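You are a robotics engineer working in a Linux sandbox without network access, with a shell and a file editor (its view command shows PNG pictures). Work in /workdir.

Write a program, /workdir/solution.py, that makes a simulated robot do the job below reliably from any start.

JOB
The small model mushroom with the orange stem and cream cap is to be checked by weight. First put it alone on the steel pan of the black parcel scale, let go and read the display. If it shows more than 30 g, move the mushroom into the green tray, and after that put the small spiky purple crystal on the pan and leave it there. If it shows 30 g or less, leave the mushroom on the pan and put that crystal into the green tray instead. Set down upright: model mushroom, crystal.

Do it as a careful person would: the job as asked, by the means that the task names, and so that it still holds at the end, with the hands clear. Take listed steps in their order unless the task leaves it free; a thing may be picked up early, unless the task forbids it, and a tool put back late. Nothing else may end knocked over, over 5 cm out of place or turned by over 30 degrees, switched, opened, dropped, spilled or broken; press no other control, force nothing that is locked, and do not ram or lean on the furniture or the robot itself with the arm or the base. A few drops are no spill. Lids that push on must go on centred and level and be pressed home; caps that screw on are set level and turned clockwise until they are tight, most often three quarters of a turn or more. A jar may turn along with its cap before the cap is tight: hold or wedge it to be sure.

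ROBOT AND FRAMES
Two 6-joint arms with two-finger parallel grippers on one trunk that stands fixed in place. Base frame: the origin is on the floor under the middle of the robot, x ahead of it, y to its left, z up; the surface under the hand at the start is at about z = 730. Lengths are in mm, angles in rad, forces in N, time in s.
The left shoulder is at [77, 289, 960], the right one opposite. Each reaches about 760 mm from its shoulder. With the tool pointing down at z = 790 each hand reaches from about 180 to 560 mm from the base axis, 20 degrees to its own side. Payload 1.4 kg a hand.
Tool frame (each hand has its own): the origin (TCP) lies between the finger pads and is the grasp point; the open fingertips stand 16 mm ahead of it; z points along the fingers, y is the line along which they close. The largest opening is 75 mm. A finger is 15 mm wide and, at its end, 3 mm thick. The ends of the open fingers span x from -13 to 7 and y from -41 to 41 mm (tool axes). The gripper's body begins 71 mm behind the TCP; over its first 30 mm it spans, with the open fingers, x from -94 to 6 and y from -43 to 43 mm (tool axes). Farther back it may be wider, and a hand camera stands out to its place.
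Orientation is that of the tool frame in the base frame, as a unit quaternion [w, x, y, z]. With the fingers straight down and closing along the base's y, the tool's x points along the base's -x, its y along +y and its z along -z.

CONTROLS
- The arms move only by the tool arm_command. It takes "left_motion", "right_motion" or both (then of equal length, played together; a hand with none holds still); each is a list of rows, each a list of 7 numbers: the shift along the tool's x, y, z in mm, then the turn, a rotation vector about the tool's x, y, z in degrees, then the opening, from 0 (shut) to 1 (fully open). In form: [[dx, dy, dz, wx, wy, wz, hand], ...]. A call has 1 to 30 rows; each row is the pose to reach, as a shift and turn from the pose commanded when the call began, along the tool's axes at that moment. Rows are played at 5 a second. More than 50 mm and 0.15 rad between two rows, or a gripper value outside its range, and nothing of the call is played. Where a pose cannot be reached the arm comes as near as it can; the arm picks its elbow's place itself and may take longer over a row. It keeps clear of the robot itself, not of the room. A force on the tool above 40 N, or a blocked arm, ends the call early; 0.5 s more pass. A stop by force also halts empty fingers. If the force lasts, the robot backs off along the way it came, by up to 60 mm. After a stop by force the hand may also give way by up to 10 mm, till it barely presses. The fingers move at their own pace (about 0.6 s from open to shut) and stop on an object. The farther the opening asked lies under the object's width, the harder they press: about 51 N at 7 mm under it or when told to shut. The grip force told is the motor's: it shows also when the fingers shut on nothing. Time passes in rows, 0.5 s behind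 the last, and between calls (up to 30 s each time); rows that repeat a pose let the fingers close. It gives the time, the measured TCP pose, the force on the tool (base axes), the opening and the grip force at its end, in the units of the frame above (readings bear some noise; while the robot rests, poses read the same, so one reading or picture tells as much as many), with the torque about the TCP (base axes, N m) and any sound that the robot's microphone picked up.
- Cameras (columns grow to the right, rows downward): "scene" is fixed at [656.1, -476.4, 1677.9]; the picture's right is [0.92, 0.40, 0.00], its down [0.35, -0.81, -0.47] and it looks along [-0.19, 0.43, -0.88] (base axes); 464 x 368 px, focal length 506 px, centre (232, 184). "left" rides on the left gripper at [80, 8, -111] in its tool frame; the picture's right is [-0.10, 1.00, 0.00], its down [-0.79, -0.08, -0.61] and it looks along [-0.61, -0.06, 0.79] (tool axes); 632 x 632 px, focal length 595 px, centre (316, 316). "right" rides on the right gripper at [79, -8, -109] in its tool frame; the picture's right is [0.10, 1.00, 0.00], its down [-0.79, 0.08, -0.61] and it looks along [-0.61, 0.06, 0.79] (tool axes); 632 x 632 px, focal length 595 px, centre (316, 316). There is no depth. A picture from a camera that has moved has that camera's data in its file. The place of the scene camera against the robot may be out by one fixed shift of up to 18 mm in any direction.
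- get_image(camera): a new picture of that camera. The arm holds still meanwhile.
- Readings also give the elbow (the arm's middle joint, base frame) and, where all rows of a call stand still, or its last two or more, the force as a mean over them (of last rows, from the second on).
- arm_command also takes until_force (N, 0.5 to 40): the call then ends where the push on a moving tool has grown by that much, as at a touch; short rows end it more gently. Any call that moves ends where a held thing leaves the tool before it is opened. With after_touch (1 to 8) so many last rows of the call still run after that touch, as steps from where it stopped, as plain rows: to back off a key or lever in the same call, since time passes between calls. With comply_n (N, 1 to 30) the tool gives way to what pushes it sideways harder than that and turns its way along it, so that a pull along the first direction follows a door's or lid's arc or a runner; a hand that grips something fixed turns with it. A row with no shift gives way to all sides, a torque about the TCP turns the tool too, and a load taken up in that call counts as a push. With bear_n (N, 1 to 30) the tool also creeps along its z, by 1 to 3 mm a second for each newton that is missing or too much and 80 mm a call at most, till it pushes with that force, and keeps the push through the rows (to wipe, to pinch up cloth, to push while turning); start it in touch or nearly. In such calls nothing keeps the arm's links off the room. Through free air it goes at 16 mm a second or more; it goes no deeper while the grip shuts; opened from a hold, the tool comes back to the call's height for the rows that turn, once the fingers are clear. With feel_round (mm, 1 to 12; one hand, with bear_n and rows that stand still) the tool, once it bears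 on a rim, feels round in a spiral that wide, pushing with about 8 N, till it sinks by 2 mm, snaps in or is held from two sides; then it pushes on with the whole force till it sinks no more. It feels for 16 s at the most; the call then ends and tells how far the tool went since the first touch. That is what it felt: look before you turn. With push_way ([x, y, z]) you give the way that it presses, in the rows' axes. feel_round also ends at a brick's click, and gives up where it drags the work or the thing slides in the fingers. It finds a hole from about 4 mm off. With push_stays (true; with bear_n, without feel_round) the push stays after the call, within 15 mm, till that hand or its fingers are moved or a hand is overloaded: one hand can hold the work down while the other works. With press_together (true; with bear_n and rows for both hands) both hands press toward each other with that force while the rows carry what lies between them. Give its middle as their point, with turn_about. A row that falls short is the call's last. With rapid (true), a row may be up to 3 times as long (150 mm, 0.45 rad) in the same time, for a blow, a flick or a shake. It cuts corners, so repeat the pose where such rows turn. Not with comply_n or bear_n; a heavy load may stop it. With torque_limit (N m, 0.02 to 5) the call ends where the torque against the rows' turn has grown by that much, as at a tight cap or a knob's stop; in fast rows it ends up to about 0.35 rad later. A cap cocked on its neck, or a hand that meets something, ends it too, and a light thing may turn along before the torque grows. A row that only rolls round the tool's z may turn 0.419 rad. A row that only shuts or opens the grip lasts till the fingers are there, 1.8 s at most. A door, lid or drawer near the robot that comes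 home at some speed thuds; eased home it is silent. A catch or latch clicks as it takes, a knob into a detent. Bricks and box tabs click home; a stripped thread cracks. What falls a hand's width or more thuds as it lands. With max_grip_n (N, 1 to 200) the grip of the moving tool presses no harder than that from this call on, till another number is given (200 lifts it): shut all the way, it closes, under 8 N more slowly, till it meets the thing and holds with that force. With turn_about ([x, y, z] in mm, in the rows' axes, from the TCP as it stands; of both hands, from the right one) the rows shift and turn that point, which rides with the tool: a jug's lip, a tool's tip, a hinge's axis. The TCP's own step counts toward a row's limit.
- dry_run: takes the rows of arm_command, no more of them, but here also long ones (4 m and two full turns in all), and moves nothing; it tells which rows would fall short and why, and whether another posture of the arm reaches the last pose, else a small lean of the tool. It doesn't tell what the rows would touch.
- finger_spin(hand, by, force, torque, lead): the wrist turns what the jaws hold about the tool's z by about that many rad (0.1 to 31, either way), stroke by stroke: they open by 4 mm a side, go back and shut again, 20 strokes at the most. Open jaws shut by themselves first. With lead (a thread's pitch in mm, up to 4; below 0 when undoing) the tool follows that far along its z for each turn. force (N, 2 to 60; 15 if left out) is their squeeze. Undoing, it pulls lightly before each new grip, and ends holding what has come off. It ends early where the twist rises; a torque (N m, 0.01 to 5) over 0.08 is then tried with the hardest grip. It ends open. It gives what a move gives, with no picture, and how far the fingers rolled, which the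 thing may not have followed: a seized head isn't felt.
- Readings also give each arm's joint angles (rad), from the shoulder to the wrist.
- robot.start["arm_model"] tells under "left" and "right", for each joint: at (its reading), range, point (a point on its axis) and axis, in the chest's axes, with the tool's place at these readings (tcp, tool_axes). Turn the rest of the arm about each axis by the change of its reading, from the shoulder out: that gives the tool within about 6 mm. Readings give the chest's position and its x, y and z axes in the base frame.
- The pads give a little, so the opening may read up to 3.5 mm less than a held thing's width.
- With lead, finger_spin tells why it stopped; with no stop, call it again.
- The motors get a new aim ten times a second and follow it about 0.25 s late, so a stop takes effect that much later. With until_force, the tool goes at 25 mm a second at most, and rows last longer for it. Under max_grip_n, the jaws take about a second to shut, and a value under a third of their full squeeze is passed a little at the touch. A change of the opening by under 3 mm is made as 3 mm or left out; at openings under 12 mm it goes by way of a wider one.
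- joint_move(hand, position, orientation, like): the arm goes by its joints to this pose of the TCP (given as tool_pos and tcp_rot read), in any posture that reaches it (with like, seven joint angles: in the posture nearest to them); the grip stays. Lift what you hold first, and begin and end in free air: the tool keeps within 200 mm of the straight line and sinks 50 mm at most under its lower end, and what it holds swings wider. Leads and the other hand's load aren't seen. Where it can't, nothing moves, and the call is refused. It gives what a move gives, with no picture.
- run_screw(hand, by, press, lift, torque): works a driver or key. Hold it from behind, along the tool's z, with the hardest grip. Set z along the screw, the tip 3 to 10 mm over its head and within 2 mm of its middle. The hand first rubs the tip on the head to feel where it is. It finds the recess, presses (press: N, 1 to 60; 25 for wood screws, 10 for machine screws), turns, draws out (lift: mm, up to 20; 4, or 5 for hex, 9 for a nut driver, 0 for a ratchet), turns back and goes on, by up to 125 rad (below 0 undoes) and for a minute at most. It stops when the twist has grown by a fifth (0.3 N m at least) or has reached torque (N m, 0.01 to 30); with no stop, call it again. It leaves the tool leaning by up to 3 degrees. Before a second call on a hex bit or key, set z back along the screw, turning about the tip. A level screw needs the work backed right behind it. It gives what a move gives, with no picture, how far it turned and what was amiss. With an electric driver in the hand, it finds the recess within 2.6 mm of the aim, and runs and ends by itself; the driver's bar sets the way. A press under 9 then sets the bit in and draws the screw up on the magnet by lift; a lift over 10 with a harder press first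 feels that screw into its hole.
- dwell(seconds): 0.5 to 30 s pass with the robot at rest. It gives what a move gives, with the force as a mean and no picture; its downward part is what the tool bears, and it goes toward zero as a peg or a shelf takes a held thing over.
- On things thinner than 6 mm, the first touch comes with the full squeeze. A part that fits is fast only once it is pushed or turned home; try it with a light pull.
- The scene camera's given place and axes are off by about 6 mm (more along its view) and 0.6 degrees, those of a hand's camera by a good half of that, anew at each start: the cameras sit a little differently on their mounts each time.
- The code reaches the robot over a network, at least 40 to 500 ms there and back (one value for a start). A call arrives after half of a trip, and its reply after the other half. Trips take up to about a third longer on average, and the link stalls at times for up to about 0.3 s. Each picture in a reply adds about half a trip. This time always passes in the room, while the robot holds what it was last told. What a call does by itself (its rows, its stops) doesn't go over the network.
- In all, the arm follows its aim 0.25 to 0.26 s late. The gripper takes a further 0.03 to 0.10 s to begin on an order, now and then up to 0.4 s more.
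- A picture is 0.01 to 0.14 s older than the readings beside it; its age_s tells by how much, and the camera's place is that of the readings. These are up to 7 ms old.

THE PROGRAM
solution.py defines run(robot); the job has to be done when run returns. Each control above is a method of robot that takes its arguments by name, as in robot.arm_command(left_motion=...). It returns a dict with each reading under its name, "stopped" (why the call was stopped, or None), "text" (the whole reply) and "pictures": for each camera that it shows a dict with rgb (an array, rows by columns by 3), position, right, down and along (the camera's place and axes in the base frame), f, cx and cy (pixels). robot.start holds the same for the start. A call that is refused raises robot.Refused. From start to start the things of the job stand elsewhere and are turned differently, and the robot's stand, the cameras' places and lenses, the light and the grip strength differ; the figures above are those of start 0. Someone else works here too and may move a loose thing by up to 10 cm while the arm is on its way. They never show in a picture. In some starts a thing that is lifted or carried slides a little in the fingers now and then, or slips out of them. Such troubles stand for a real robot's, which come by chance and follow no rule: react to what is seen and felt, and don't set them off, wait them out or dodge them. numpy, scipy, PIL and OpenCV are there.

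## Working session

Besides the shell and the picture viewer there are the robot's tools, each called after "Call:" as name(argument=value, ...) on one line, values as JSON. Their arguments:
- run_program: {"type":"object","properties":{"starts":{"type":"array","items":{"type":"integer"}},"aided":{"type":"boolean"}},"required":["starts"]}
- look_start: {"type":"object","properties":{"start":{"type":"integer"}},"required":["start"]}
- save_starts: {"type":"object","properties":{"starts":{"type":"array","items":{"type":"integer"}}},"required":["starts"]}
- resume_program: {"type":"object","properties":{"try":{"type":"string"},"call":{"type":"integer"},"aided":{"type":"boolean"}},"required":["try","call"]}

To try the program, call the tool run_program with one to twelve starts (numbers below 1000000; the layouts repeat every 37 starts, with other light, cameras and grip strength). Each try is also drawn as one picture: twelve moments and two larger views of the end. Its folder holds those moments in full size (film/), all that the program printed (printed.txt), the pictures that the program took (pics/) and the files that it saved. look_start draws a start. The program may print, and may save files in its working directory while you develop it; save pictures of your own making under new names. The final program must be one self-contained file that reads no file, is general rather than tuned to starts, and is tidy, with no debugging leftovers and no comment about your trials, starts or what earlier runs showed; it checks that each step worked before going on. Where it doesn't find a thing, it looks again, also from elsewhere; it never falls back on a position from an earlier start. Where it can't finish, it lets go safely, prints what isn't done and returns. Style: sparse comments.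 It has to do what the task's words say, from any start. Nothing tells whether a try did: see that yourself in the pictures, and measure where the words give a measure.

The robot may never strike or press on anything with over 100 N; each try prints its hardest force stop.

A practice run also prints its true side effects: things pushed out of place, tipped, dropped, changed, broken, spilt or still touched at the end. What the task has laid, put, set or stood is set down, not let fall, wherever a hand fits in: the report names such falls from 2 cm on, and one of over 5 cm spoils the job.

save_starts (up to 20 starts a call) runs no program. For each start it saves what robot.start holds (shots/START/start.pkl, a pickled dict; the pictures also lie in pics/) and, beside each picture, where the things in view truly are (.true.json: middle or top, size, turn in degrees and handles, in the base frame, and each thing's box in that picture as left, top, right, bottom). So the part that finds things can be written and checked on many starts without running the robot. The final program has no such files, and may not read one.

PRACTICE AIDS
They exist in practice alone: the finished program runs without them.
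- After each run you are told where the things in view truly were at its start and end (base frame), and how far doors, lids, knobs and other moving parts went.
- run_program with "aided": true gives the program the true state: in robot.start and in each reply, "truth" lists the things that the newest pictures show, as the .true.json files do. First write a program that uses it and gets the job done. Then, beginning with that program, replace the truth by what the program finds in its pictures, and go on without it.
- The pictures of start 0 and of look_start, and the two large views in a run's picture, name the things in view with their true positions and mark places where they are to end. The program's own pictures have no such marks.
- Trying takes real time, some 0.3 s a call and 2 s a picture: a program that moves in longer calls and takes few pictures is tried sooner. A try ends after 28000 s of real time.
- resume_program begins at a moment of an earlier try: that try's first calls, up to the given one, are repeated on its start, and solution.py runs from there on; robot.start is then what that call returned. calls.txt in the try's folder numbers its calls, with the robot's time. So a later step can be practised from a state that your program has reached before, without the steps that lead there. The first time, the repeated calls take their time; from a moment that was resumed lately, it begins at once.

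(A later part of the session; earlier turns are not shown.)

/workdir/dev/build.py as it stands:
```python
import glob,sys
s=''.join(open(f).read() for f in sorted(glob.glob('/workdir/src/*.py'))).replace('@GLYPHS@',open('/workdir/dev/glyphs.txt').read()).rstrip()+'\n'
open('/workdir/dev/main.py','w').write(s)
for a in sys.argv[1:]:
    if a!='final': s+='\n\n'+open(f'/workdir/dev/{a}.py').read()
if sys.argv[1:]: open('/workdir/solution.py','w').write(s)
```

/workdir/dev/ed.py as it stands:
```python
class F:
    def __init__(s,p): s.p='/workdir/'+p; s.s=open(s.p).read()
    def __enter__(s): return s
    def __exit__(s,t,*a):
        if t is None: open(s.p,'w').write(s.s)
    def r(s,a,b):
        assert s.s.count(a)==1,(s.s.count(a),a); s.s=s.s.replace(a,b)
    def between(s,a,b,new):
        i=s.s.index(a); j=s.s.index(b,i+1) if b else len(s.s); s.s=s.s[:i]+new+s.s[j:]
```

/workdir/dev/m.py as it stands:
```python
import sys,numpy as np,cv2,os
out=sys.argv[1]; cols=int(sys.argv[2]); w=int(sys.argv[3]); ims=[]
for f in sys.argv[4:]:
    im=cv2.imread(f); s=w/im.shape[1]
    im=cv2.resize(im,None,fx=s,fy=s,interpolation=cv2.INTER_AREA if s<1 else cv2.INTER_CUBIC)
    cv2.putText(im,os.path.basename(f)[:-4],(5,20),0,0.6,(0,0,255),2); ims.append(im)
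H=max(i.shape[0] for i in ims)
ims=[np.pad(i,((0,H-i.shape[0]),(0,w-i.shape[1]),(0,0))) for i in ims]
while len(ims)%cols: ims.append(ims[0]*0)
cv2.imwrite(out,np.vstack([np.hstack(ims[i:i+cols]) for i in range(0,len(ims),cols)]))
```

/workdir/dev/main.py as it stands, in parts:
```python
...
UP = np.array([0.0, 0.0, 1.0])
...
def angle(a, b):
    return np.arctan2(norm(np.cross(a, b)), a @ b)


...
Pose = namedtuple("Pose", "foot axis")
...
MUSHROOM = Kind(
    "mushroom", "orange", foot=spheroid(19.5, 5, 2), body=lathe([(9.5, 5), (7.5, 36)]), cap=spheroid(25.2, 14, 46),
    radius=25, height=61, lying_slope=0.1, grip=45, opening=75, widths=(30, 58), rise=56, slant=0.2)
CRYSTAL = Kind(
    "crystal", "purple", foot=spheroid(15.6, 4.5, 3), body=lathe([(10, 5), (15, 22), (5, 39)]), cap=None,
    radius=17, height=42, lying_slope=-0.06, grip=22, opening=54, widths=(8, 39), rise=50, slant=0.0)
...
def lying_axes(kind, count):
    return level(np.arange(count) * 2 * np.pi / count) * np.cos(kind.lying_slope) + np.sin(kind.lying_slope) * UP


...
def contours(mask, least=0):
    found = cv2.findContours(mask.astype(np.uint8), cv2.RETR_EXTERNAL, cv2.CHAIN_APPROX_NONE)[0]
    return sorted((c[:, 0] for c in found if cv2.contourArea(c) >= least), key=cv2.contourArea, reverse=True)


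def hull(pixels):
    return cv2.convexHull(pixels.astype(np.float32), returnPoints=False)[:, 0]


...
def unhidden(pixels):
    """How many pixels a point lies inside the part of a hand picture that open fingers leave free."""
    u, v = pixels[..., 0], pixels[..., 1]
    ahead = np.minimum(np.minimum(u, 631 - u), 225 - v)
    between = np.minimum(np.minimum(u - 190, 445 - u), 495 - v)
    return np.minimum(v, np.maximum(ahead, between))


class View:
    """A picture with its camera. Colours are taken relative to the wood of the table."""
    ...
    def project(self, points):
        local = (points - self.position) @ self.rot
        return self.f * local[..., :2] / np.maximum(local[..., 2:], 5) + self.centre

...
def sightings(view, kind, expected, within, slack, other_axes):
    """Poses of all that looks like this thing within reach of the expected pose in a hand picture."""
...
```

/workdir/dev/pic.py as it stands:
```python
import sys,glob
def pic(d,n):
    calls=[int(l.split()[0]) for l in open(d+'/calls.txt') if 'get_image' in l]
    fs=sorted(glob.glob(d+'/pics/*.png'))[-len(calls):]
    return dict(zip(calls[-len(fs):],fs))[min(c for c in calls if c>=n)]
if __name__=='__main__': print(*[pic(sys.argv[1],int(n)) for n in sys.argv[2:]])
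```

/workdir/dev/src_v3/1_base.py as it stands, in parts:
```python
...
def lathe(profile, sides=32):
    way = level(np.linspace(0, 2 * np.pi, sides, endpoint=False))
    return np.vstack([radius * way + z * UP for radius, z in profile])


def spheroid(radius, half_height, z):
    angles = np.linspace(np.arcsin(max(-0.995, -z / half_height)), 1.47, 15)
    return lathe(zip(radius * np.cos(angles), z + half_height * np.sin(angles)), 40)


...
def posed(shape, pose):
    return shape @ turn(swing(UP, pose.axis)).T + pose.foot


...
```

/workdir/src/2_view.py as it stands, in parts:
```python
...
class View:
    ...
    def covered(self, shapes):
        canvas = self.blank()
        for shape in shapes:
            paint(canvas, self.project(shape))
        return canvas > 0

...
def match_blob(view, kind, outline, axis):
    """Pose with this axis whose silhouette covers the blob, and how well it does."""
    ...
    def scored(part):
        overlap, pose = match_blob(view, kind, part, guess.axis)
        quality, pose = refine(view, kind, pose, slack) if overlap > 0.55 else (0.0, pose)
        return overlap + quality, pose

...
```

Call:
resume_program(try="runs/022_start54", call=74, aided=true)

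```text
start 54: the program crashed; ended at 106 s after 2 calls; force stops 0; side effects: crystal is still touched; picture: runs/023_start54/film.png
truly, at the start (base frame, mm): model mushroom middle [560.0, -248.0, 761.0], turned -65.0 degrees; parcel scale pan top [468.0, 40.0, 748.0], turned -90.0 degrees; finished parts tray middle [690.0, 26.0, 740.0], turned -73.0 degrees; model crystal middle [538.0, -127.0, 751.0], turned 9.0 degrees; ring diorama middle [450.0, -415.0, 829.0], turned -142.0 degrees; parcel scale tare button middle [364.0, -15.0, 749.0], slid to -0.0 (shut 0.0, open 2.0); model cat middle [369.0, -318.0, 750.0], turned -126.0 degrees; parcel scale middle [450.0, 40.0, 739.0], turned -90.0 degrees; model turtle middle [386.0, -258.0, 738.0], turned -121.0 degrees; model penguin middle [385.0, -200.0, 747.0], turned -144.0 degrees; model frog middle [450.0, -210.0, 745.0], turned -142.0 degrees
truly, at the end (base frame, mm): model mushroom middle [414.0, 61.0, 779.0], turned -23.0 degrees; parcel scale pan top [468.0, 40.0, 748.0], turned -90.0 degrees; finished parts tray middle [690.0, 26.0, 740.0], turned -73.0 degrees; model crystal middle [537.0, -128.0, 770.0], turned 8.0 degrees; model frog middle [450.0, -210.0, 745.0], turned -142.0 degrees; model penguin middle [385.0, -200.0, 747.0], turned -144.0 degrees; first jointed lizard second link middle [687.0, -215.0, 738.0], turned to 18.0 degrees (shut -30.0, open 30.0); parcel scale middle [450.0, 40.0, 739.0], turned -90.0 degrees; first jointed lizard third link middle [674.0, -242.0, 737.0], turned to 8.0 degrees (shut -30.0, open 30.0); first jointed lizard first link middle [706.0, -192.0, 738.0], turned to 14.0 degrees (shut -30.0, open 30.0); first jointed lizard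 sixth link middle [610.0, -298.0, 735.0], turned to -14.0 degrees (shut -30.0, open 30.0); first jointed lizard fourth link middle [660.0, -267.0, 736.0], turned to -16.0 degrees (shut -30.0, open 30.0); first jointed lizard fifth link middle [637.0, -286.0, 736.0], turned to -22.0 degrees (shut -30.0, open 30.0); model turtle middle [386.0, -258.0, 738.0], turned -121.0 degrees; jointed lizard middle [743.0, -168.0, 741.0], turned -152.0 degrees; second jointed lizard sixth link middle [645.0, -330.0, 735.0], turned to -14.0 degrees (shut -30.0, open 30.0)
truly, parts that move: parcel scale tare button slides from 0 (shut) to 2 (open) mm: -0 at the start, -0 to -0 on the way, -0 at the end; first jointed lizard sixth link turns from -30 (shut) to 30 (open) degrees: -14 at the start, -14 to -14 on the way, -14 at the end; first jointed lizard fifth link turns from -30 (shut) to 30 (open) degrees: -22 at the start, -22 to -22 on the way, -22 at the end; first jointed lizard fourth link turns from -30 (shut) to 30 (open) degrees: -16 at the start, -16 to -16 on the way, -16 at the end; second jointed lizard sixth link turns from -30 (shut) to 30 (open) degrees: -14 at the start, -14 to -14 on the way, -14 at the end; first jointed lizard third link turns from -30 (shut) to 30 (open) degrees: 8 at the start, 8 to 8 on the way, 8 at the end; first jointed lizard second link turns from -30 (shut) to 30 (open) degrees: 18 at the start, 18 to 18 on the way, 18 at the end; second jointed lizard fifth link turns from -30 (shut) to 30 (open) degrees: -22 at the start, -22 to -22 on the way, -22 at the end
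in _run_module_as_main
  File "<frozen runpy>", line 88, in _run_code
  File "solution.py", line 1544, in run
    st=dict(r); st['pictures']=robot.get_image(camera='left')['pictures']; st['arm_model']={"left": {"at": [0.73199, 0.23213, 0.0, 1.4282, 1.48405, 1.57778, 0.73112], "range": [[-2.58309, 3.01942], [-1.53589, 2.05949], [0.0, 0.0], [0.03491, 3.05433], [-1.53589, 1.53589], [0.03491, 3.10669], [-2.05949, 2.05949]], "point": [[60.0, 300.0, -40.9], [74.9, 286.6, 0.0], [74.9, 286.6, 0.0], [120.0, 246.0, 256.9], [305.6, 79.4, 294.8], [334.8, 53.1, 220.7], [305.5, 79.8, 185.5]], "axis": [[0.0, 0.0, -1.0], [0.6683, 0.7439, 0.0], [0.0, 0.0, 0.0], [0.6683, 0.7439, 0.0], [0.6683, 0.7439, 0.0], [0.7439, -0.6683, -0.0028], [-0.0027, -0.0071, 1.0]], "slides": [false, false, false, false, false, false, false], "tcp": [261.9, 80.7, 54.4], "tool_axes": [[-1.0, 0.0009, -0.0027], [0.0009, 1.0, 0.0071], [0.0027, 0.0071, -1.0]]}, "right": {"at": [-0.67143, 0.08831, 0.0, 1.75109, 1.3001, 1.5797, -0.66811], "range": [[-2.58309, 3.01942], [-1.53589, 2.05949], [0.0, 0.0], [0.03491, 3.05433], [-1.53589, 1.53589], [0.03491, 3.10669], [-2.05949, 2.05949]], "point": [[60.0, -300.0, -40.9], [75.7, -312.4, 0.0], [75.7, -312.4, 0.0], [93.9, -326.9, 263.0], [291.3, -483.8, 255.8], [322.3, -508.4, 181.9], [291.3, -484.2, 146.5]], "axis": [[0.0, 0.0, 1.0], [0.6221, 0.783, 0.0], [0.0, 0.0, 0.0], [0.6221, 0.783, 0.0], [0.6221, 0.783, 0.0], [-0.783, 0.6221, -0.002], [-0.004, -0.0082, -1.0]], "slides": [false, false, false, false, false, false, false], "tcp": [246.7, -485.1, 15.7], "tool_axes": [[-1.0, 0.0033, 0.004], [0.0033, 1.0, -0.0082], [-0.004, -0.0082, -1.0]]}}
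                                                                                                                                                                                                                                                                                                                                                                                                                                                                                                                                                                                                                                                                              ^^^^^
NameError: name 'false' is not defined. Did you mean: 'False'?
```

```bash
cd /workdir && python3 - <<'E'
import glob,re,numpy as np
for f in sorted(glob.glob('runs/0[012]*/log.txt')):
    if f[5:8] in ('016','017','018','019','020','021'): continue
    last={};ev=[];since={'mushroom':[], 'crystal':[]}
    for l in open(f):
        m=re.search(r'#(\d+) candidates (\w+) \[array\(\[(.*?)\]',l)
        if m:
            p=np.array(m[3].split(','),float)[:2]
            if m[2] in last and np.linalg.norm(p-last[m[2]][0])>20 and 'place' not in since[m[2]]:
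                ev.append(f'{m[2]} #{last[m[2]][1]}-{m[1]} {np.linalg.norm(p-last[m[2]][0]):.0f}mm {"approached" if since[m[2]] else "NOT approached"}')
            last[m[2]]=(p,m[1]); since[m[2]]=[]
        m=re.search(r'measure (\w+)',l)
        if m and m[1] in since: since[m[1]].append('m'); cur=m[1]
        if 'check_hold' in l: since[cur].append('place')
    if ev: print(f[5:-8],ev)
E
ls runs/0[01]*/log.txt runs/022*/log.txt | wc -l
```

```text
009_start1 ['mushroom #78-83 74mm approached']
009_start10 ['crystal #102-108 54mm approached']
009_start2 ['mushroom #24-30 88mm approached']
009_start4 ['mushroom #46-52 91mm approached']
009_start7 ['mushroom #80-85 59mm approached']
015_start24 ['mushroom #26-32 78mm approached']
015_start38 ['mushroom #65-70 80mm approached']
022_start56 ['mushroom #32-38 91mm approached']
022_start58 ['mushroom #30-36 94mm approached']
022_start60 ['mushroom #32-38 67mm approached']
56
```

```bash
cd /workdir && grep "measure mushroom\|TROUBLE" runs/022_start54/log.txt | sed -n '12,40p' | cut -c1-190; python3 dev/m.py /tmp/a.png 3 440 $(python3 dev/pic.py runs/022_start54 111 119 127); ls dev
```

```text
182.2 #117 measure mushroom (array([482.5, 152.5, 743.6]), array([26. , 50.7])) exp [484.9 153.3 730. ] true ([499.0, 187.0, 752.0], 84, -5.0)
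190.4 #119 measure mushroom None exp [482.5 152.5 749.4] true ([499.0, 187.0, 752.0], 84, -5.0)
190.4 #119 pick TROUBLE the mushroom is not where it was
201.6 #125 measure mushroom (array([482.3, 152.6, 743.9]), array([26. , 50.7])) exp [482.5 152.5 730. ] true ([499.0, 187.0, 752.0], 84, -5.0)
211.9 #127 measure mushroom (array([489.7, 150.8, 750.1]), array([12.4, 55.6])) exp [482.3 152.6 749.4] true ([499.0, 187.0, 752.0], 84, -5.0)
244.0 #152 measure mushroom (array([342.5, 215.3, 749.1]), array([50.3, 26.8])) exp [341.5 214.8 752.1] true ([372.0, 235.0, 752.0], 84, -52.0)
247.0 #154 measure mushroom (array([343.4, 215.7, 749.5]), array([49.6, 28.2])) exp [342.5 215.3 749.4] true ([372.0, 235.0, 752.0], 84, -52.0)
285.1 #179 measure mushroom None exp [468.1  38.6 749.9] true ([471.0, 38.0, 779.0], 0, -90.0)
294.5 #183 measure mushroom (array([467.1,  33.1, 749.2]), array([0., 0.])) exp [473.9  37.6 748. ] true ([471.0, 38.0, 779.0], 0, -90.0)
after.sh
all.pkl
base0.py
base1.py
build.py
dbg.py
e10.py
e11.py
e12.py
e13.py
e14.py
e15.py
e16.py
e17.py
e18.py
e19.py
e2.py
e20.py
e21.py
e22.py
e23.py
e24.py
e25.py
e3.py
e4.py
e5.py
e6.py
e7.py
e8.py
e9.py
e_scene.py
ed.py
glyphs.py
glyphs.txt
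kin.py
lcd.pkl
lg.sh
light.py
m.py
main.py
mont.py
pic.py
slides.py
src_v1
src_v2
src_v3
summ.py
t1.py
t2.py
t3.py
t4.py
t5.py
t6.py
topple.py
vis0.py
```

View /tmp/a.png

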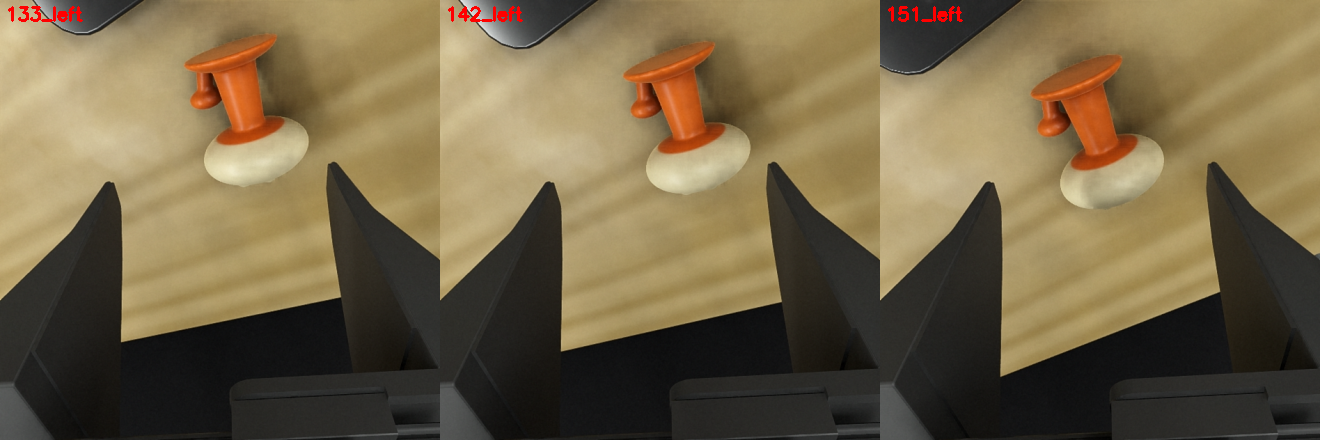

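```bash
cd /workdir && for i in 20 21 22; do echo "== e$i"; cat dev/e$i.py | cut -c1-220; done; cat runs/022_start54/pics/133_left.json | head -c 500; ls runs/022_start54/pics | sed -n 1,6p
```

```text
== e20
import sys,re; sys.path.insert(0,'dev')
from e14 import *
j=job(41); a=j.arms[1]
res=pickle.load(open('runs/018_start41/dry.pkl','rb'))
import collections
print(collections.Counter(re.sub(r'-?[\d.]+','#',t.split(';')[0]) for s,t in res))
rows=[]
for s,t in res:
    if 'row 1' in t or 'rows 1' in t: continue
    bad='short' in t; by=float(re.search(r'short by ([\d.]+)',t).group(1)) if bad else 0
    S={}; j.room.risk=lambda c,r,skip=None:S.update(c=c,r=r) or 0
    a.cost(s); c,r=S['c'],S['r']; q=a.joints(s); L=a.chain.links(q)
    sh=a.chain.base+a.chain.offset*level(q[0])
    def above(flat,top):
        rise=c[:,2]-top; return np.hypot(np.maximum(flat,0),np.maximum(rise,0))+np.minimum(np.maximum(flat,rise),0)
    trunk=above(c[:,0]-TRUNK_FRONT,TRUNK_TOP)-r
    up=(norm(c[:-5,None]-np.linspace(sh,L[0],8),axis=-1).min(1)-r[:-5])
    base=above(norm((c-a.chain.base)[:,:2],axis=1),960)[:-5]-r[:-5]
    rows.append((bad,by,trunk.min(),trunk.argmin(),up.min(),up.argmin(),base.min(),*np.degrees(q),*s[:3]))
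R=np.array(rows); print(len(R),R[:,0].sum())
np.set_printoptions(precision=0)
G=R[R[:,0]==0]; B=R[R[:,0]==1]
print('good trunk',np.sort(G[:,2])[:10],'up',np.sort(G[:,4])[:10],'base',np.sort(G[:,6])[:10])
B2=B[B[:,2]>0]; print(np.int32(B2[np.argsort(-B2[:,4])][:30]))
== e21
import sys; sys.path.insert(0,'dev')
from e6 import *
from pic import pic
L=[(pic('runs/016_start40',53),(535,-122)),(pic('runs/016_start41',47),(445,-90)),(pic('runs/016_start41',77),(326,205))]
fs=sorted(glob.glob('runs/012_start26/pics/*scene.png')); L.append((fs[-1],(626,-238)))
L+=[(f'shots/{s}/pics/000_scene.png',[t for t in json.load(open(f'shots/{s}/pics/000_scene.true.json'))['things'] if t['name']=='model mushroom'][0]['centre'][:2]) for s in (0,40)]
L+=[(L[1][0],(790,-10)),(L[0][0],(840,-10))]
out=[]
for f,p in L:
    v=View(load(f)); u,w=np.int32(v.project(np.r_[p,753.]))
    ground = cv2.medianBlur(v.rgb[..., 2].copy(), int(v.f / 16) * 2 + 1)
    raw=v.cream & (v.smooth[..., 2] > 1.24 * ground); caps=morph(raw,cv2.MORPH_OPEN,2)
    m=np.dstack([raw*120+caps*135,caps*255,v.orange*255]).astype(np.uint8)
    c=lambda im:cv2.resize(cv2.getRectSubPix(np.ascontiguousarray(im),(61,61),(float(u),float(w))),(183,183),interpolation=cv2.INTER_NEAREST)
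    out.append(np.vstack([c(v.rgb[...,::-1]),c(m)]))
    z=TABLE+48; stems = v.on_plane(np.argwhere(v.orange)[:, ::-1], z)[:, :2]; pixel = ((v.position[2] - z) / v.f) ** 2
    for o in v.footprints(caps,z):
        mid,sides,_=cv2.minAreaRect(o)
        if norm(np.subtract(mid,p))<70: print(f,np.array(sides),round(pixel*np.sum(norm(stems-mid,axis=1)<62)),round(cv2.contourArea(o)/(np.pi/4*sides[0]*sides[1]),2))
    print('   orange',[(int(cv2.contourArea(o)),np.array(cv2.minAreaRect(o)[1])) for o in v.footprints(v.orange,755) if norm(o.mean(0)-p)<70])
cv2.imwrite('/tmp/m.png',np.hstack(out))
== e22
import sys; sys.path.insert(0,'dev')
from e6 import *
src=open('dev/main.py').read(); a=src.index('def spot'); b=src.index('def find_ring')
exec(src[a:b].replace("return [np.r_[cv2.minAreaRect(outline)[0], z] for flaw, outline in found if flaw < 0.7]","return [(flaw,np.array(cv2.minAreaRect(outline)[0])) for flaw, outline in found]"))
T=[];Fl=[]
for f in sorted(glob.glob('shots/*/pics/000_scene.png')):
    t=[t for t in json.load(open(f[:-4]+'.true.json'))['things'] if t['name']=='model mushroom']
    if not t: continue
    r=spot(View(load(f)),MUSHROOM); p=t[0]['centre'][:2]
    T.append((round(float(min([x for x,m in r if norm(m-p)<30],default=9)),2),f.split('/')[1])); Fl.append(round(float(min([x for x,m in r if norm(m-p)>30 and m[0]<850],default=9)),2))
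print(sorted(T)[-10:],sorted(Fl)[:8])
{"position": [435.5, 128.8, 930.5], "right": [-0.8254, 0.5391, -0.1674], "down": [0.343, 0.7146, 0.6098], "along": [0.4484, 0.4459, -0.7747], "f": 595.3, "cx": 316.0, "cy": 316.0, "age_s": 0.043}000_left.json
000_left.png
000_right.json
000_right.png
000_scene.json
000_scene.png
```

```bash
cd /workdir && cat > dev/e26.py <<'E'
import sys,re,glob,json; sys.path.insert(0,'/workdir/dev')
import main
from main import *
from pic import pic
from PIL import Image
from multiprocessing import Pool
np.set_printoptions(precision=1,suppress=True,linewidth=200)
def load(f):
    d=json.load(open(f[:-4]+'.json')); d['rgb']=np.array(Image.open(f).convert('RGB')); return d
def cases(name,lying=True,pat='runs/0[12]*/log.txt'):
    out=[]
    for f in sorted(glob.glob(pat)):
        for l in open(f):
            m=re.search(r'#(\d+) measure '+name+r' (.*) exp \[(.*?)\] true \(\[(.*?)\], (\d+)',l)
            if m and (int(m[5])>45)==lying: out.append((f[5:-8],int(m[1]),pic(f[:-8],int(m[1])),np.array(m[4].split(','),float),int(m[5]),m[2]!='None'))
    return out
def best(c,kind):
    v=View(load(c[2])); e=Pose(c[3]-[0,0,20],UP)
    if unhidden(v.project(c[3]))<-10: return None
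    S=[]; fb=main.fit_blob
    def spy(*a): r=fb(*a); S.append(r); return r
    main.fit_blob=spy
    r=sightings(v,kind,e,60,0.08,[UP,*lying_axes(kind,12)]); main.fit_blob=fb
    if not S: return None
    s,p=max(S,key=lambda x:x[0])
    return '#%d %.2f%s h%d t%d'%(c[1],s,'' if r else '!',np.degrees(np.arctan2(p.axis[1],p.axis[0])),np.degrees(angle(p.axis,UP)))
def bm(c): return best(c,MUSHROOM)
def bc(c): return best(c,CRYSTAL)
if __name__=='__main__':
    C=cases(sys.argv[1]); R=Pool(8).map(bm if sys.argv[1]=='mushroom' else bc,C)
    G={}
    for c,r in zip(C,R):
        if r: G.setdefault((c[0][:3]+c[0][9:],*map(int,c[3]),c[4]),[]).append(r)
    for k,v in G.items(): print(k[0],k[-1],' | '.join(v[:7]))
    print(sum('!' in r for r in R if r),'missed of',sum(r is not None for r in R))
E
nproc; time python3 dev/e26.py mushroom
```

```text
2
01226 84 #63 1.44 h-113 t84 | #67 1.43 h-113 t84 | #71 1.46 h-113 t84 | #75 1.52 h-113 t84 | #79 1.39 h-113 t84 | #83 1.47 h-114 t85
01640 87 #57 1.21! h90 t86 | #59 1.16! h92 t84 | #61 1.38 h92 t84 | #63 1.38 h104 t71 | #72 1.40 h104 t74 | #81 1.42 h93 t83 | #90 1.40 h93 t83
01641 84 #51 1.27 h-128 t87 | #53 0.54! h-30 t84 | #55 0.54! h59 t84
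01641 84 #75 0.50! h29 t84
01940 84 #81 1.66 h-171 t86 | #83 1.70 h-172 t86
01941 84 #49 1.53 h-177 t88 | #52 1.80 h-175 t84 | #54 1.72 h-175 t85 | #66 1.49 h-177 t88 | #68 1.41 h-89 t2 | #74 1.51 h-177 t88 | #77 1.39 h49 t4
02042 84 #90 1.13! h160 t73 | #92 1.42 h-89 t83 | #94 1.10! h-40 t96 | #96 1.47 h-90 t83 | #98 1.37 h-90 t84 | #102 1.35 h-90 t84 | #107 1.28 h-89 t87
02042 84 #141 1.22 h64 t78 | #143 1.23! h-142 t74 | #149 1.44 h40 t80 | #151 1.28 h39 t80
02045 85 #129 1.65 h-69 t85 | #131 1.27! h-71 t83 | #133 1.27! h-71 t83
02146 84 #95 1.65 h-161 t86 | #97 0.80! h-51 t78
02150 83 #95 1.53 h-119 t82 | #97 1.39 h-115 t87 | #100 0.66! h143 t80 | #106 1.49 h-119 t81 | #108 1.43 h-115 t87 | #111 1.24! h-114 t85 | #114 1.19! h-114 t85
02150 83 #135 1.41 h-93 t82 | #137 1.48 h-92 t83 | #141 1.46 h-92 t83
02151 83 #49 1.53 h129 t84 | #51 1.36 h130 t83 | #53 1.31 h130 t83
02151 83 #83 1.36 h31 t86 | #87 1.42 h39 t84 | #89 1.37 h38 t83
02254 84 #101 1.09! h73 t85 | #107 1.20! h75 t81 | #109 1.32 h73 t84 | #111 1.24! h75 t81 | #117 1.39 h72 t84 | #119 1.00! h69 t83 | #125 1.44 h72 t85
02254 84 #152 1.32 h27 t87 | #154 1.49 h27 t86
18 missed of 81
real	0m59.348s
user	1m49.459s
sys	0m3.944s
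```

```bash
cd /workdir && python3 - <<'E'
import sys
sys.path.insert(0,'dev')
from ed import F
with F('src/1_base.py') as f:
    f.r('''    body: np.ndarray
''','''    body: list
''')
    f.r('''    "mushroom", "orange", foot=spheroid(19.5, 5, 2), body=lathe([(9.5, 5), (7.5, 36)]), cap=spheroid(25.2, 14, 46),
''','''    "mushroom", "orange", foot=spheroid(19.5, 5, 2), cap=spheroid(25.2, 14, 46),
    body=[lathe([(9.5, 5), (7.5, 36)]), lathe([(8, 33), (17.5, 36)])],
''')
    f.r('''foot=spheroid(15.6, 4.5, 3), body=lathe([(10, 5), (15, 22), (5, 39)]), cap=None,''','''foot=spheroid(15.6, 4.5, 3), cap=None, body=[lathe([(10, 5), (15, 22), (5, 39)])],''')
with F('src/2_view.py') as f:
    f.r('''        parts = [(kind.foot, 1), (kind.body, 1)]
''','''        parts = [(shape, 1) for shape in (kind.foot, *kind.body)]
''')
    f.r('''view.covered([posed(kind.foot, pose), posed(kind.body, pose)])''','''view.covered(posed(shape, pose) for shape in (kind.foot, *kind.body))''')
E
python3 dev/build.py; python3 dev/e26.py mushroom; python3 dev/e26.py crystal
```

```text
01226 84 #63 1.44 h-113 t84 | #67 1.43 h-113 t84 | #71 1.46 h-113 t84 | #75 1.52 h-113 t84 | #79 1.39 h-113 t84 | #83 1.41 h-114 t85
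01640 87 #57 1.20! h90 t86 | #59 1.28 h92 t84 | #61 1.39 h92 t84 | #63 1.44 h92 t83 | #72 1.42 h93 t83 | #81 1.41 h93 t83 | #90 1.40 h92 t83
01641 84 #51 1.27 h-128 t87 | #53 0.79! h117 t84 | #55 0.81! h125 t86
01641 84 #75 0.54! h59 t84
01940 84 #81 1.66 h-171 t86 | #83 1.70 h-172 t86
01941 84 #49 1.53 h-177 t88 | #52 1.80 h-175 t84 | #54 1.72 h-175 t85 | #66 1.49 h-177 t88 | #68 1.41 h-89 t2 | #74 1.51 h-177 t88 | #77 1.39 h49 t4
02042 84 #90 1.13! h160 t73 | #92 1.42 h-89 t83 | #94 1.04! h161 t77 | #96 1.47 h-90 t83 | #98 1.54 h-92 t80 | #102 1.53 h-92 t79 | #107 1.53 h-92 t80
02042 84 #141 1.46 h40 t81 | #143 1.23! h-142 t74 | #149 1.42 h40 t80 | #151 1.33 h39 t81
02045 85 #129 1.65 h-69 t85 | #131 1.27! h-71 t83 | #133 1.32 h-71 t83
02146 84 #95 1.65 h-161 t86 | #97 0.83! h-40 t100
02150 83 #95 1.53 h-119 t82 | #97 1.38 h-115 t87 | #100 0.84! h111 t86 | #106 1.49 h-119 t81 | #108 1.45 h-115 t87 | #111 1.24! h-114 t85 | #114 1.19! h-114 t85
02150 83 #135 1.50 h-93 t82 | #137 1.45 h-92 t83 | #141 1.39 h-92 t83
02151 83 #49 1.53 h129 t84 | #51 1.35 h130 t83 | #53 1.31 h130 t83
02151 83 #83 1.26 h-33 t18 | #87 1.52 h39 t84 | #89 1.39 h38 t83
02254 84 #101 1.07! h75 t82 | #107 1.18! h-101 t94 | #109 1.31 h73 t84 | #111 1.21! h75 t80 | #117 1.37 h72 t85 | #119 1.14! h75 t81 | #125 1.33 h73 t84
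02254 84 #152 1.47 h25 t85 | #154 1.44 h27 t86
16 missed of 81
01416 93 #80 1.61 h145 t86 | #82 1.48 h151 t86 | #84 1.51 h150 t83 | #86 1.45 h157 t87
01416 95 #89 1.63 h143 t84
01416 95 #92 1.39 h151 t94
01416 95 #98 1.57 h149 t87 | #100 1.52 h155 t84 | #103 1.57 h154 t83 | #105 1.62 h146 t84 | #108 1.45 h144 t90 | #114 1.57 h150 t87 | #116 1.53 h155 t85
01416 95 #138 1.61 h146 t87 | #140 1.54 h149 t86 | #143 1.60 h153 t82 | #145 1.39 h-66 t95
01416 95 #149 1.53 h149 t87
01416 95 #153 1.50 h151 t90
01416 95 #156 1.43 h148 t88
01416 95 #194 1.52 h128 t91 | #196 1.51 h103 t86 | #199 1.53 h143 t84 | #201 1.49 h122 t89
01416 95 #205 1.43 h-18 t99
01416 95 #208 1.22! h127 t92
01416 95 #214 1.56 h129 t94 | #216 1.54 h122 t94 | #220 1.51 h122 t83 | #222 1.38 h119 t94
01416 95 #226 1.39 h124 t92
01416 95 #232 1.59 h125 t93 | #234 1.56 h118 t86 | #237 1.59 h115 t85 | #239 1.57 h-64 t96 | #241 1.47 h-59 t94
01416 95 #244 1.40 h-77 t90
01416 95 #249 1.29 h104 t101
01416 95 #254 1.20! h92 t91
01942 94 #123 1.59 h161 t86 | #126 1.35 h164 t89 | #128 1.39 h155 t87 | #130 1.37 h156 t90
02041 95 #112 1.41 h-72 t98 | #114 1.60 h-74 t99 | #116 1.60 h-74 t98
02044 87 #118 1.47 h-113 t82 | #121 1.52 h-115 t91 | #123 1.50 h-115 t91
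02148 94 #123 1.58 h117 t91 | #125 1.53 h116 t98 | #127 1.54 h116 t98 | #131 1.56 h116 t97
02149 87 #124 1.66 h-61 t81 | #127 1.44 h-66 t82 | #131 1.42 h-66 t83
02149 94 #147 1.62 h-64 t93 | #150 1.55 h-64 t94 | #152 1.58 h-63 t94
02149 94 #166 1.61 h-63 t97 | #169 1.55 h-55 t95 | #171 1.54 h-54 t94
02256 122 #136 1.38 h-99 t108 | #138 1.57 h-77 t122 | #144 1.39 h-98 t107 | #146 1.55 h-77 t121 | #152 1.40 h-99 t107 | #154 1.57 h-77 t121 | #160 1.40 h-111 t104
2 missed of 78
```

```bash
cd /workdir && cat > dev/e27.py <<'E'
from e26 import *
L=[('022_start54',111),('022_start54',119),('022_start54',107),('021_start50',111),('020_start42',90),('020_start42',94),('020_start42',143),('021_start51',83),('020_start45',131),('016_start40',57),('019_start41',68),('021_start46',97)]
C={(c[0],c[1]):c for c in cases('mushroom')}
out=[]
for k in L:
    c=C[k]; v=View(load(c[2])); e=Pose(c[3]-[0,0,20],UP); S=[]
    rf,mb=main.refine,main.match_blob; last={}
    def smb(*a): r=mb(*a); last['m']=r; return r
    def srf(*a): r=rf(*a); S.append((last['m'][0],r[0],last['m'][1],r[1])); return r
    main.refine,main.match_blob=srf,smb
    sightings(v,MUSHROOM,e,60,0.08,[UP,*lying_axes(MUSHROOM,12)]); main.refine,main.match_blob=rf,mb
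    im=v.rgb[...,::-1].copy()
    cv2.drawContours(im,[x[:,None] for x in contours(v.orange)],-1,(0,0,0),1)
    if S:
        o,q,p0,p=max(S,key=lambda s:s[0]+s[1])
        for pp,col in ((p0,(255,0,0)),(p,(0,255,0))):
            for sh in (MUSHROOM.foot,MUSHROOM.cap):
                px=v.project(posed(sh,pp)); cv2.polylines(im,[np.int32(px[hull(px)])],True,col)
    u=v.project(c[3]); im=cv2.resize(cv2.getRectSubPix(im,(300,300),tuple(map(float,u))),(330,330))
    cv2.putText(im,'%s %d '%(k[0][-2:],k[1])+('%.2f %.2f'%(o,q) if S else ''),(3,320),0,0.6,(0,0,255),2); out.append(im)
cv2.imwrite('/tmp/a.png',np.vstack([np.hstack(out[i:i+4]) for i in (0,4,8)]))
E
python3 dev/e27.py
```

```text
(no output)
```

View /tmp/a.png

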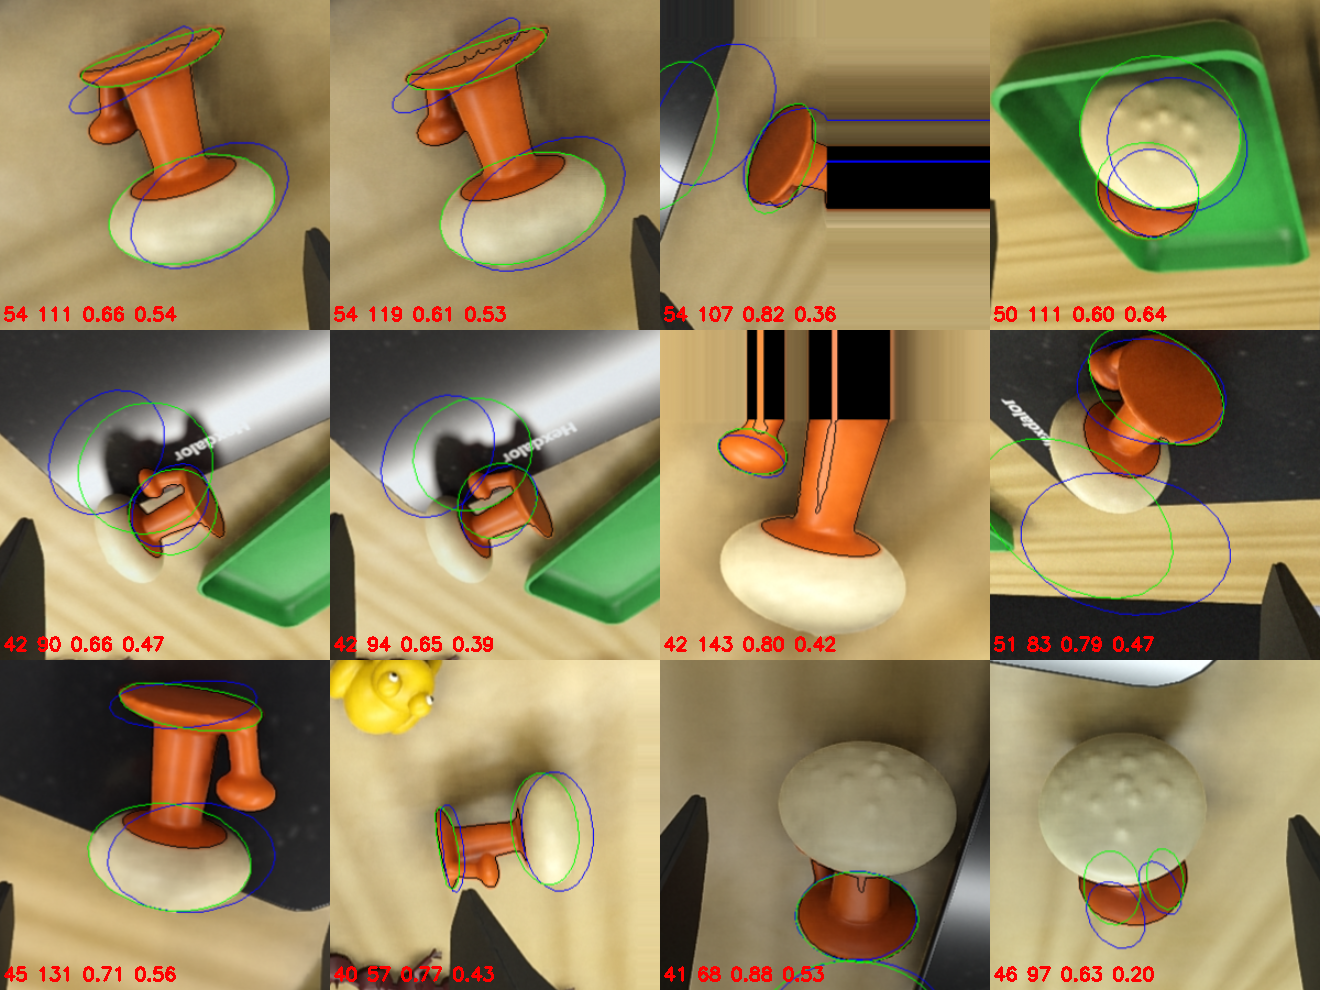

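```bash
cd /workdir && cat > dev/e28.py <<'E'
from e26 import *
def one(c):
    v=View(load(c[2])); e=Pose(c[3]-[0,0,30],UP)
    r=sightings(v,MUSHROOM,e,60,0.2,[] if c[4]<45 else lying_axes(MUSHROOM,12))
    if not r: return None
    log=np.log(v.smooth+10)-v.reference; red,blue=log[...,0]-v.light,log[...,2]-v.light
    cap=v.covered([posed(MUSHROOM.cap,r[0])])
    pale=(abs(red+0.05)<0.15)&(abs(blue-0.23)<0.14)&(v.light>-0.9)
    ok=cap&~v.orange&(v.light>-0.9)
    return (pale[ok].mean() if ok.any() else -1, ok.sum()/max(cap.sum(),1), *( [np.median(x[ok]) for x in (red,blue,v.light)] if ok.any() else [0,0,0]))
if __name__=='__main__':
    np.set_printoptions(precision=2)
    for name,C in (('stand',cases('mushroom',False,'runs/02*/log.txt')[::2]+cases('mushroom',False,'runs/01[2-4]*/log.txt')[::2]),('lying',cases('mushroom'))):
        R=[(r,c) for r,c in zip(Pool(2).map(one,C),C) if r]
        A=np.array([r for r,_ in R]); print(name,len(C),len(R)); print(np.percentile(A,[0,2,10,50,90,100],axis=0))
        for r,c in sorted(R,key=lambda x:x[0][0])[:9]: print(np.array(r),c[0],c[1])
E
time python3 dev/e28.py
```

```text
stand 135 132
[[ 0.17  0.65 -0.1  -0.04 -0.41]
 [ 0.2   0.86 -0.08 -0.03 -0.38]
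 [ 0.26  0.91 -0.07  0.04 -0.22]
 [ 0.52  0.99 -0.06  0.09  0.04]
 [ 0.8   1.   -0.03  0.14  0.18]
 [ 0.95  1.    0.01  0.23  0.24]]
[ 0.17  0.88 -0.02  0.01 -0.19] 012_start17 65
[ 0.18  0.85 -0.01 -0.04 -0.14] 021_start51 136
[ 0.2   0.97 -0.03 -0.04 -0.41] 021_start46 127
[ 0.21  0.94 -0.04  0.04 -0.12] 021_start50 80
[ 0.21  0.99 -0.05  0.04 -0.05] 012_start15 30
[ 0.23  0.88 -0.02  0.02 -0.16] 013_start22 81
[ 0.24  0.92 -0.07  0.04 -0.18] 021_start49 75
[ 0.24  0.93  0.01 -0.03 -0.28] 013_start26 37
[ 0.24  0.94 -0.03  0.04 -0.14] 012_start20 72
lying 95 66
[[ 0.02  0.52 -0.1   0.01 -0.1 ]
 [ 0.02  0.54 -0.07  0.02 -0.09]
 [ 0.14  0.7  -0.07  0.02 -0.08]
 [ 0.41  0.94 -0.04  0.08  0.04]
 [ 0.67  1.   -0.02  0.12  0.14]
 [ 0.85  1.   -0.01  0.14  0.24]]
[ 0.02  0.96 -0.01  0.03 -0.01] 019_start41 112
[ 0.02  0.95 -0.01  0.02 -0.02] 019_start41 68
[ 0.03  0.96 -0.01  0.03 -0.01] 019_start41 86
[ 0.12  0.94 -0.01  0.01 -0.08] 012_start26 63
[ 0.14  0.93 -0.01  0.02 -0.09] 012_start26 83
[ 0.14  0.94 -0.01  0.02 -0.08] 012_start26 79
[ 0.14  0.95 -0.02  0.02 -0.08] 012_start26 75
[ 0.15  0.94 -0.02  0.02 -0.08] 012_start26 71
[ 0.16  0.96 -0.03  0.04 -0.04] 022_start54 117
real	1m15.621s
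user	2m15.158s
sys	0m5.179s
```

```bash
cd /workdir && python3 - <<'E'
import sys
sys.path.insert(0,'dev')
from ed import F
with F('src/2_view.py') as f:
    f.r('''    def scored(part):
        overlap, pose = match_blob(view, kind, part, guess.axis)
''','''    def scored(part, axis):
        overlap, pose = match_blob(view, kind, part, axis)
''')
    f.r('''    fits = [scored(outline)]
''','''    fits = [scored(outline, guess.axis)]
''')
    f.r('''[scored(part) for pose in''','''[scored(part, pose.axis) for pose in''')
E
python3 dev/build.py; python3 dev/e26.py mushroom
cat > dev/e28.py <<'E'
from e26 import *
def one(c):
    v=View(load(c[2])); e=Pose(c[3]-[0,0,30],UP); S={}; su=main.support
    def spy(view,shape,pose,*a): r=su(view,shape,pose,*a); S.setdefault(tuple(pose.foot),[]).append(r); return r
    main.support=spy
    r=sightings(v,MUSHROOM,e,60,0.08,[] if c[4]<45 else lying_axes(MUSHROOM,12)); main.support=su
    if not r: return None
    return (*S[tuple(r[0].foot)][:2][::-1],np.degrees(angle(r[0].axis,UP)))
if __name__=='__main__':
    np.set_printoptions(precision=2)
    for name,C in (('stand',cases('mushroom',False,'runs/02*/log.txt')[::2]+cases('mushroom',False,'runs/01[2-4]*/log.txt')[::2]),('lying',cases('mushroom'))):
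        R=[(r,c) for r,c in zip(Pool(2).map(one,C),C) if r]
        A=np.array([r for r,_ in R]); print(name,len(C),len(R)); print(np.percentile(A,[2,10,50],axis=0))
        for r,c in sorted(R,key=lambda x:x[0][0])[:8]: print(np.array(r),c[0],c[1])
E
python3 dev/e28.py
```

```text
01226 84 #63 1.44 h-113 t84 | #67 1.43 h-113 t84 | #71 1.46 h-113 t84 | #75 1.52 h-113 t84 | #79 1.39 h-113 t84 | #83 1.41 h-114 t85
01640 87 #57 1.25! h84 t91 | #59 1.28 h92 t85 | #61 1.39 h92 t84 | #63 1.44 h92 t83 | #72 1.42 h93 t83 | #81 1.41 h93 t83 | #90 1.40 h92 t83
01641 84 #51 1.59 h-128 t89 | #53 0.79! h117 t84 | #55 0.81! h125 t86
01641 84 #75 0.54! h59 t84
01940 84 #81 1.72 h-171 t86 | #83 1.70 h-172 t86
01941 84 #49 1.53 h-177 t88 | #52 1.42 h42 t6 | #54 1.41 h20 t5 | #66 1.49 h-177 t88 | #68 1.41 h-89 t2 | #74 1.51 h-177 t88 | #77 1.39 h49 t4
02042 84 #90 1.13! h160 t73 | #92 1.43 h-89 t83 | #94 1.05! h74 t84 | #96 1.41 h-90 t83 | #98 1.54 h-92 t80 | #102 1.53 h-92 t79 | #107 1.53 h-92 t80
02042 84 #141 1.46 h40 t81 | #143 1.26! h-141 t74 | #149 1.48 h40 t80 | #151 1.44 h39 t81
02045 85 #129 1.63 h-69 t85 | #131 1.36 h-71 t83 | #133 1.39 h-71 t83
02146 84 #95 1.65 h-161 t86 | #97 0.93! h-36 t115
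02150 83 #95 1.44 h-119 t81 | #97 1.38 h-115 t87 | #100 0.84! h111 t86 | #106 1.48 h-119 t81 | #108 1.45 h-115 t87 | #111 1.38 h-114 t85 | #114 1.32 h-114 t85
02150 83 #135 1.45 h-93 t83 | #137 1.46 h-92 t83 | #141 1.39 h-92 t83
02151 83 #49 1.58 h129 t84 | #51 1.49 h130 t83 | #53 1.48 h130 t83
02151 83 #83 1.26 h-28 t18 | #87 1.52 h39 t84 | #89 1.43 h38 t83
02254 84 #101 1.23! h73 t85 | #107 1.28 h75 t81 | #109 1.38 h73 t84 | #111 1.34 h75 t80 | #117 1.49 h72 t84 | #119 1.34 h75 t81 | #125 1.48 h72 t85
02254 84 #152 1.47 h25 t85 | #154 1.44 h27 t86
10 missed of 81
stand 135 132
[[0.42 0.47 0.99]
 [0.5  0.52 1.73]
 [0.83 0.63 3.83]]
[0.31 0.48 3.07] 021_start50 64
[0.39 0.72 2.16] 021_start46 81
[0.41 0.77 7.28] 014_start9 37
[0.43 0.4  1.73] 022_start56 42
[0.44 0.72 4.7 ] 012_start17 88
[0.47 0.85 7.32] 021_start47 77
[0.47 0.71 2.62] 012_start15 64
[0.47 0.75 1.6 ] 013_start26 73
lying 95 72
[[ 0.12  0.33  4.2 ]
 [ 0.21  0.5   5.54]
 [ 0.64  0.67 83.91]]
[ 0.06  0.79 81.41] 022_start54 107
[0.11 0.85 6.01] 019_start41 95
[0.13 0.9  5.49] 019_start41 128
[0.15 0.9  3.82] 019_start41 86
[0.15 0.85 5.13] 019_start41 112
[0.17 0.85 6.44] 019_start41 52
[0.17 0.89 4.92] 019_start41 77
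[0.2  0.81 5.05] 019_start41 54
```

```bash
cd /workdir && cat > dev/e29.py <<'E'
from e26 import *
def held():
    out=[]
    for f in sorted(glob.glob('runs/02*/log.txt')+glob.glob('runs/01[2-4]*/log.txt')):
        w=0
        for l in open(f):
            m=re.search(r'measure (\w+)',l)
            if m: k=m[1]
            m=re.search(r'#(\d+) check_hold .* true \(\[(.*?)\], (\d+)',l)
            if m and k=='mushroom' and int(m[3])<20: out.append((f[5:-8],int(m[1]),pic(f[:-8],int(m[1])),np.array(m[2].split(','),float)))
    return out
def one(c):
    v=View(load(c[2])); e=Pose(c[3]-[0,0,30],UP); S={}; su=main.support; fb=main.fit_blob; B=[]
    def spy(view,shape,pose,*a): r=su(view,shape,pose,*a); S.setdefault(tuple(pose.foot),[]).append(r); return r
    def sp2(*a): r=fb(*a); B.append(r); return r
    main.support=spy; main.fit_blob=sp2
    sightings(v,MUSHROOM,e,50,0.2,[]); main.support=su; main.fit_blob=fb
    if not B: return (0,0,0)
    s,p=max(B,key=lambda x:x[0])
    return (s,*S.get(tuple(p.foot),[0,0])[:2])
if __name__=='__main__':
    np.set_printoptions(precision=2)
    C=held(); R=list(zip(Pool(2).map(one,C),C)); A=np.array([r for r,_ in R]); print(len(C)); print(np.percentile(A,[0,2,10,50],axis=0))
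    for r,c in sorted(R,key=lambda x:x[0][0])[:8]: print(np.array(r),c[0],c[1])
E
python3 dev/e29.py
```

```text
183
[[0.   0.   0.  ]
 [1.03 0.43 0.29]
 [1.33 0.55 0.35]
 [1.44 0.62 0.61]]
[0 0 0] 021_start46 107
[0 0 0] 021_start46 109
[1.01 0.53 0.38] 022_start54 163
[1.03 0.53 0.3 ] 022_start54 169
[1.04 0.55 0.33] 012_start17 78
[1.04 0.47 0.31] 012_start17 75
[1.09 0.56 0.39] 012_start17 73
[1.09 0.52 0.47] 022_start54 166
```

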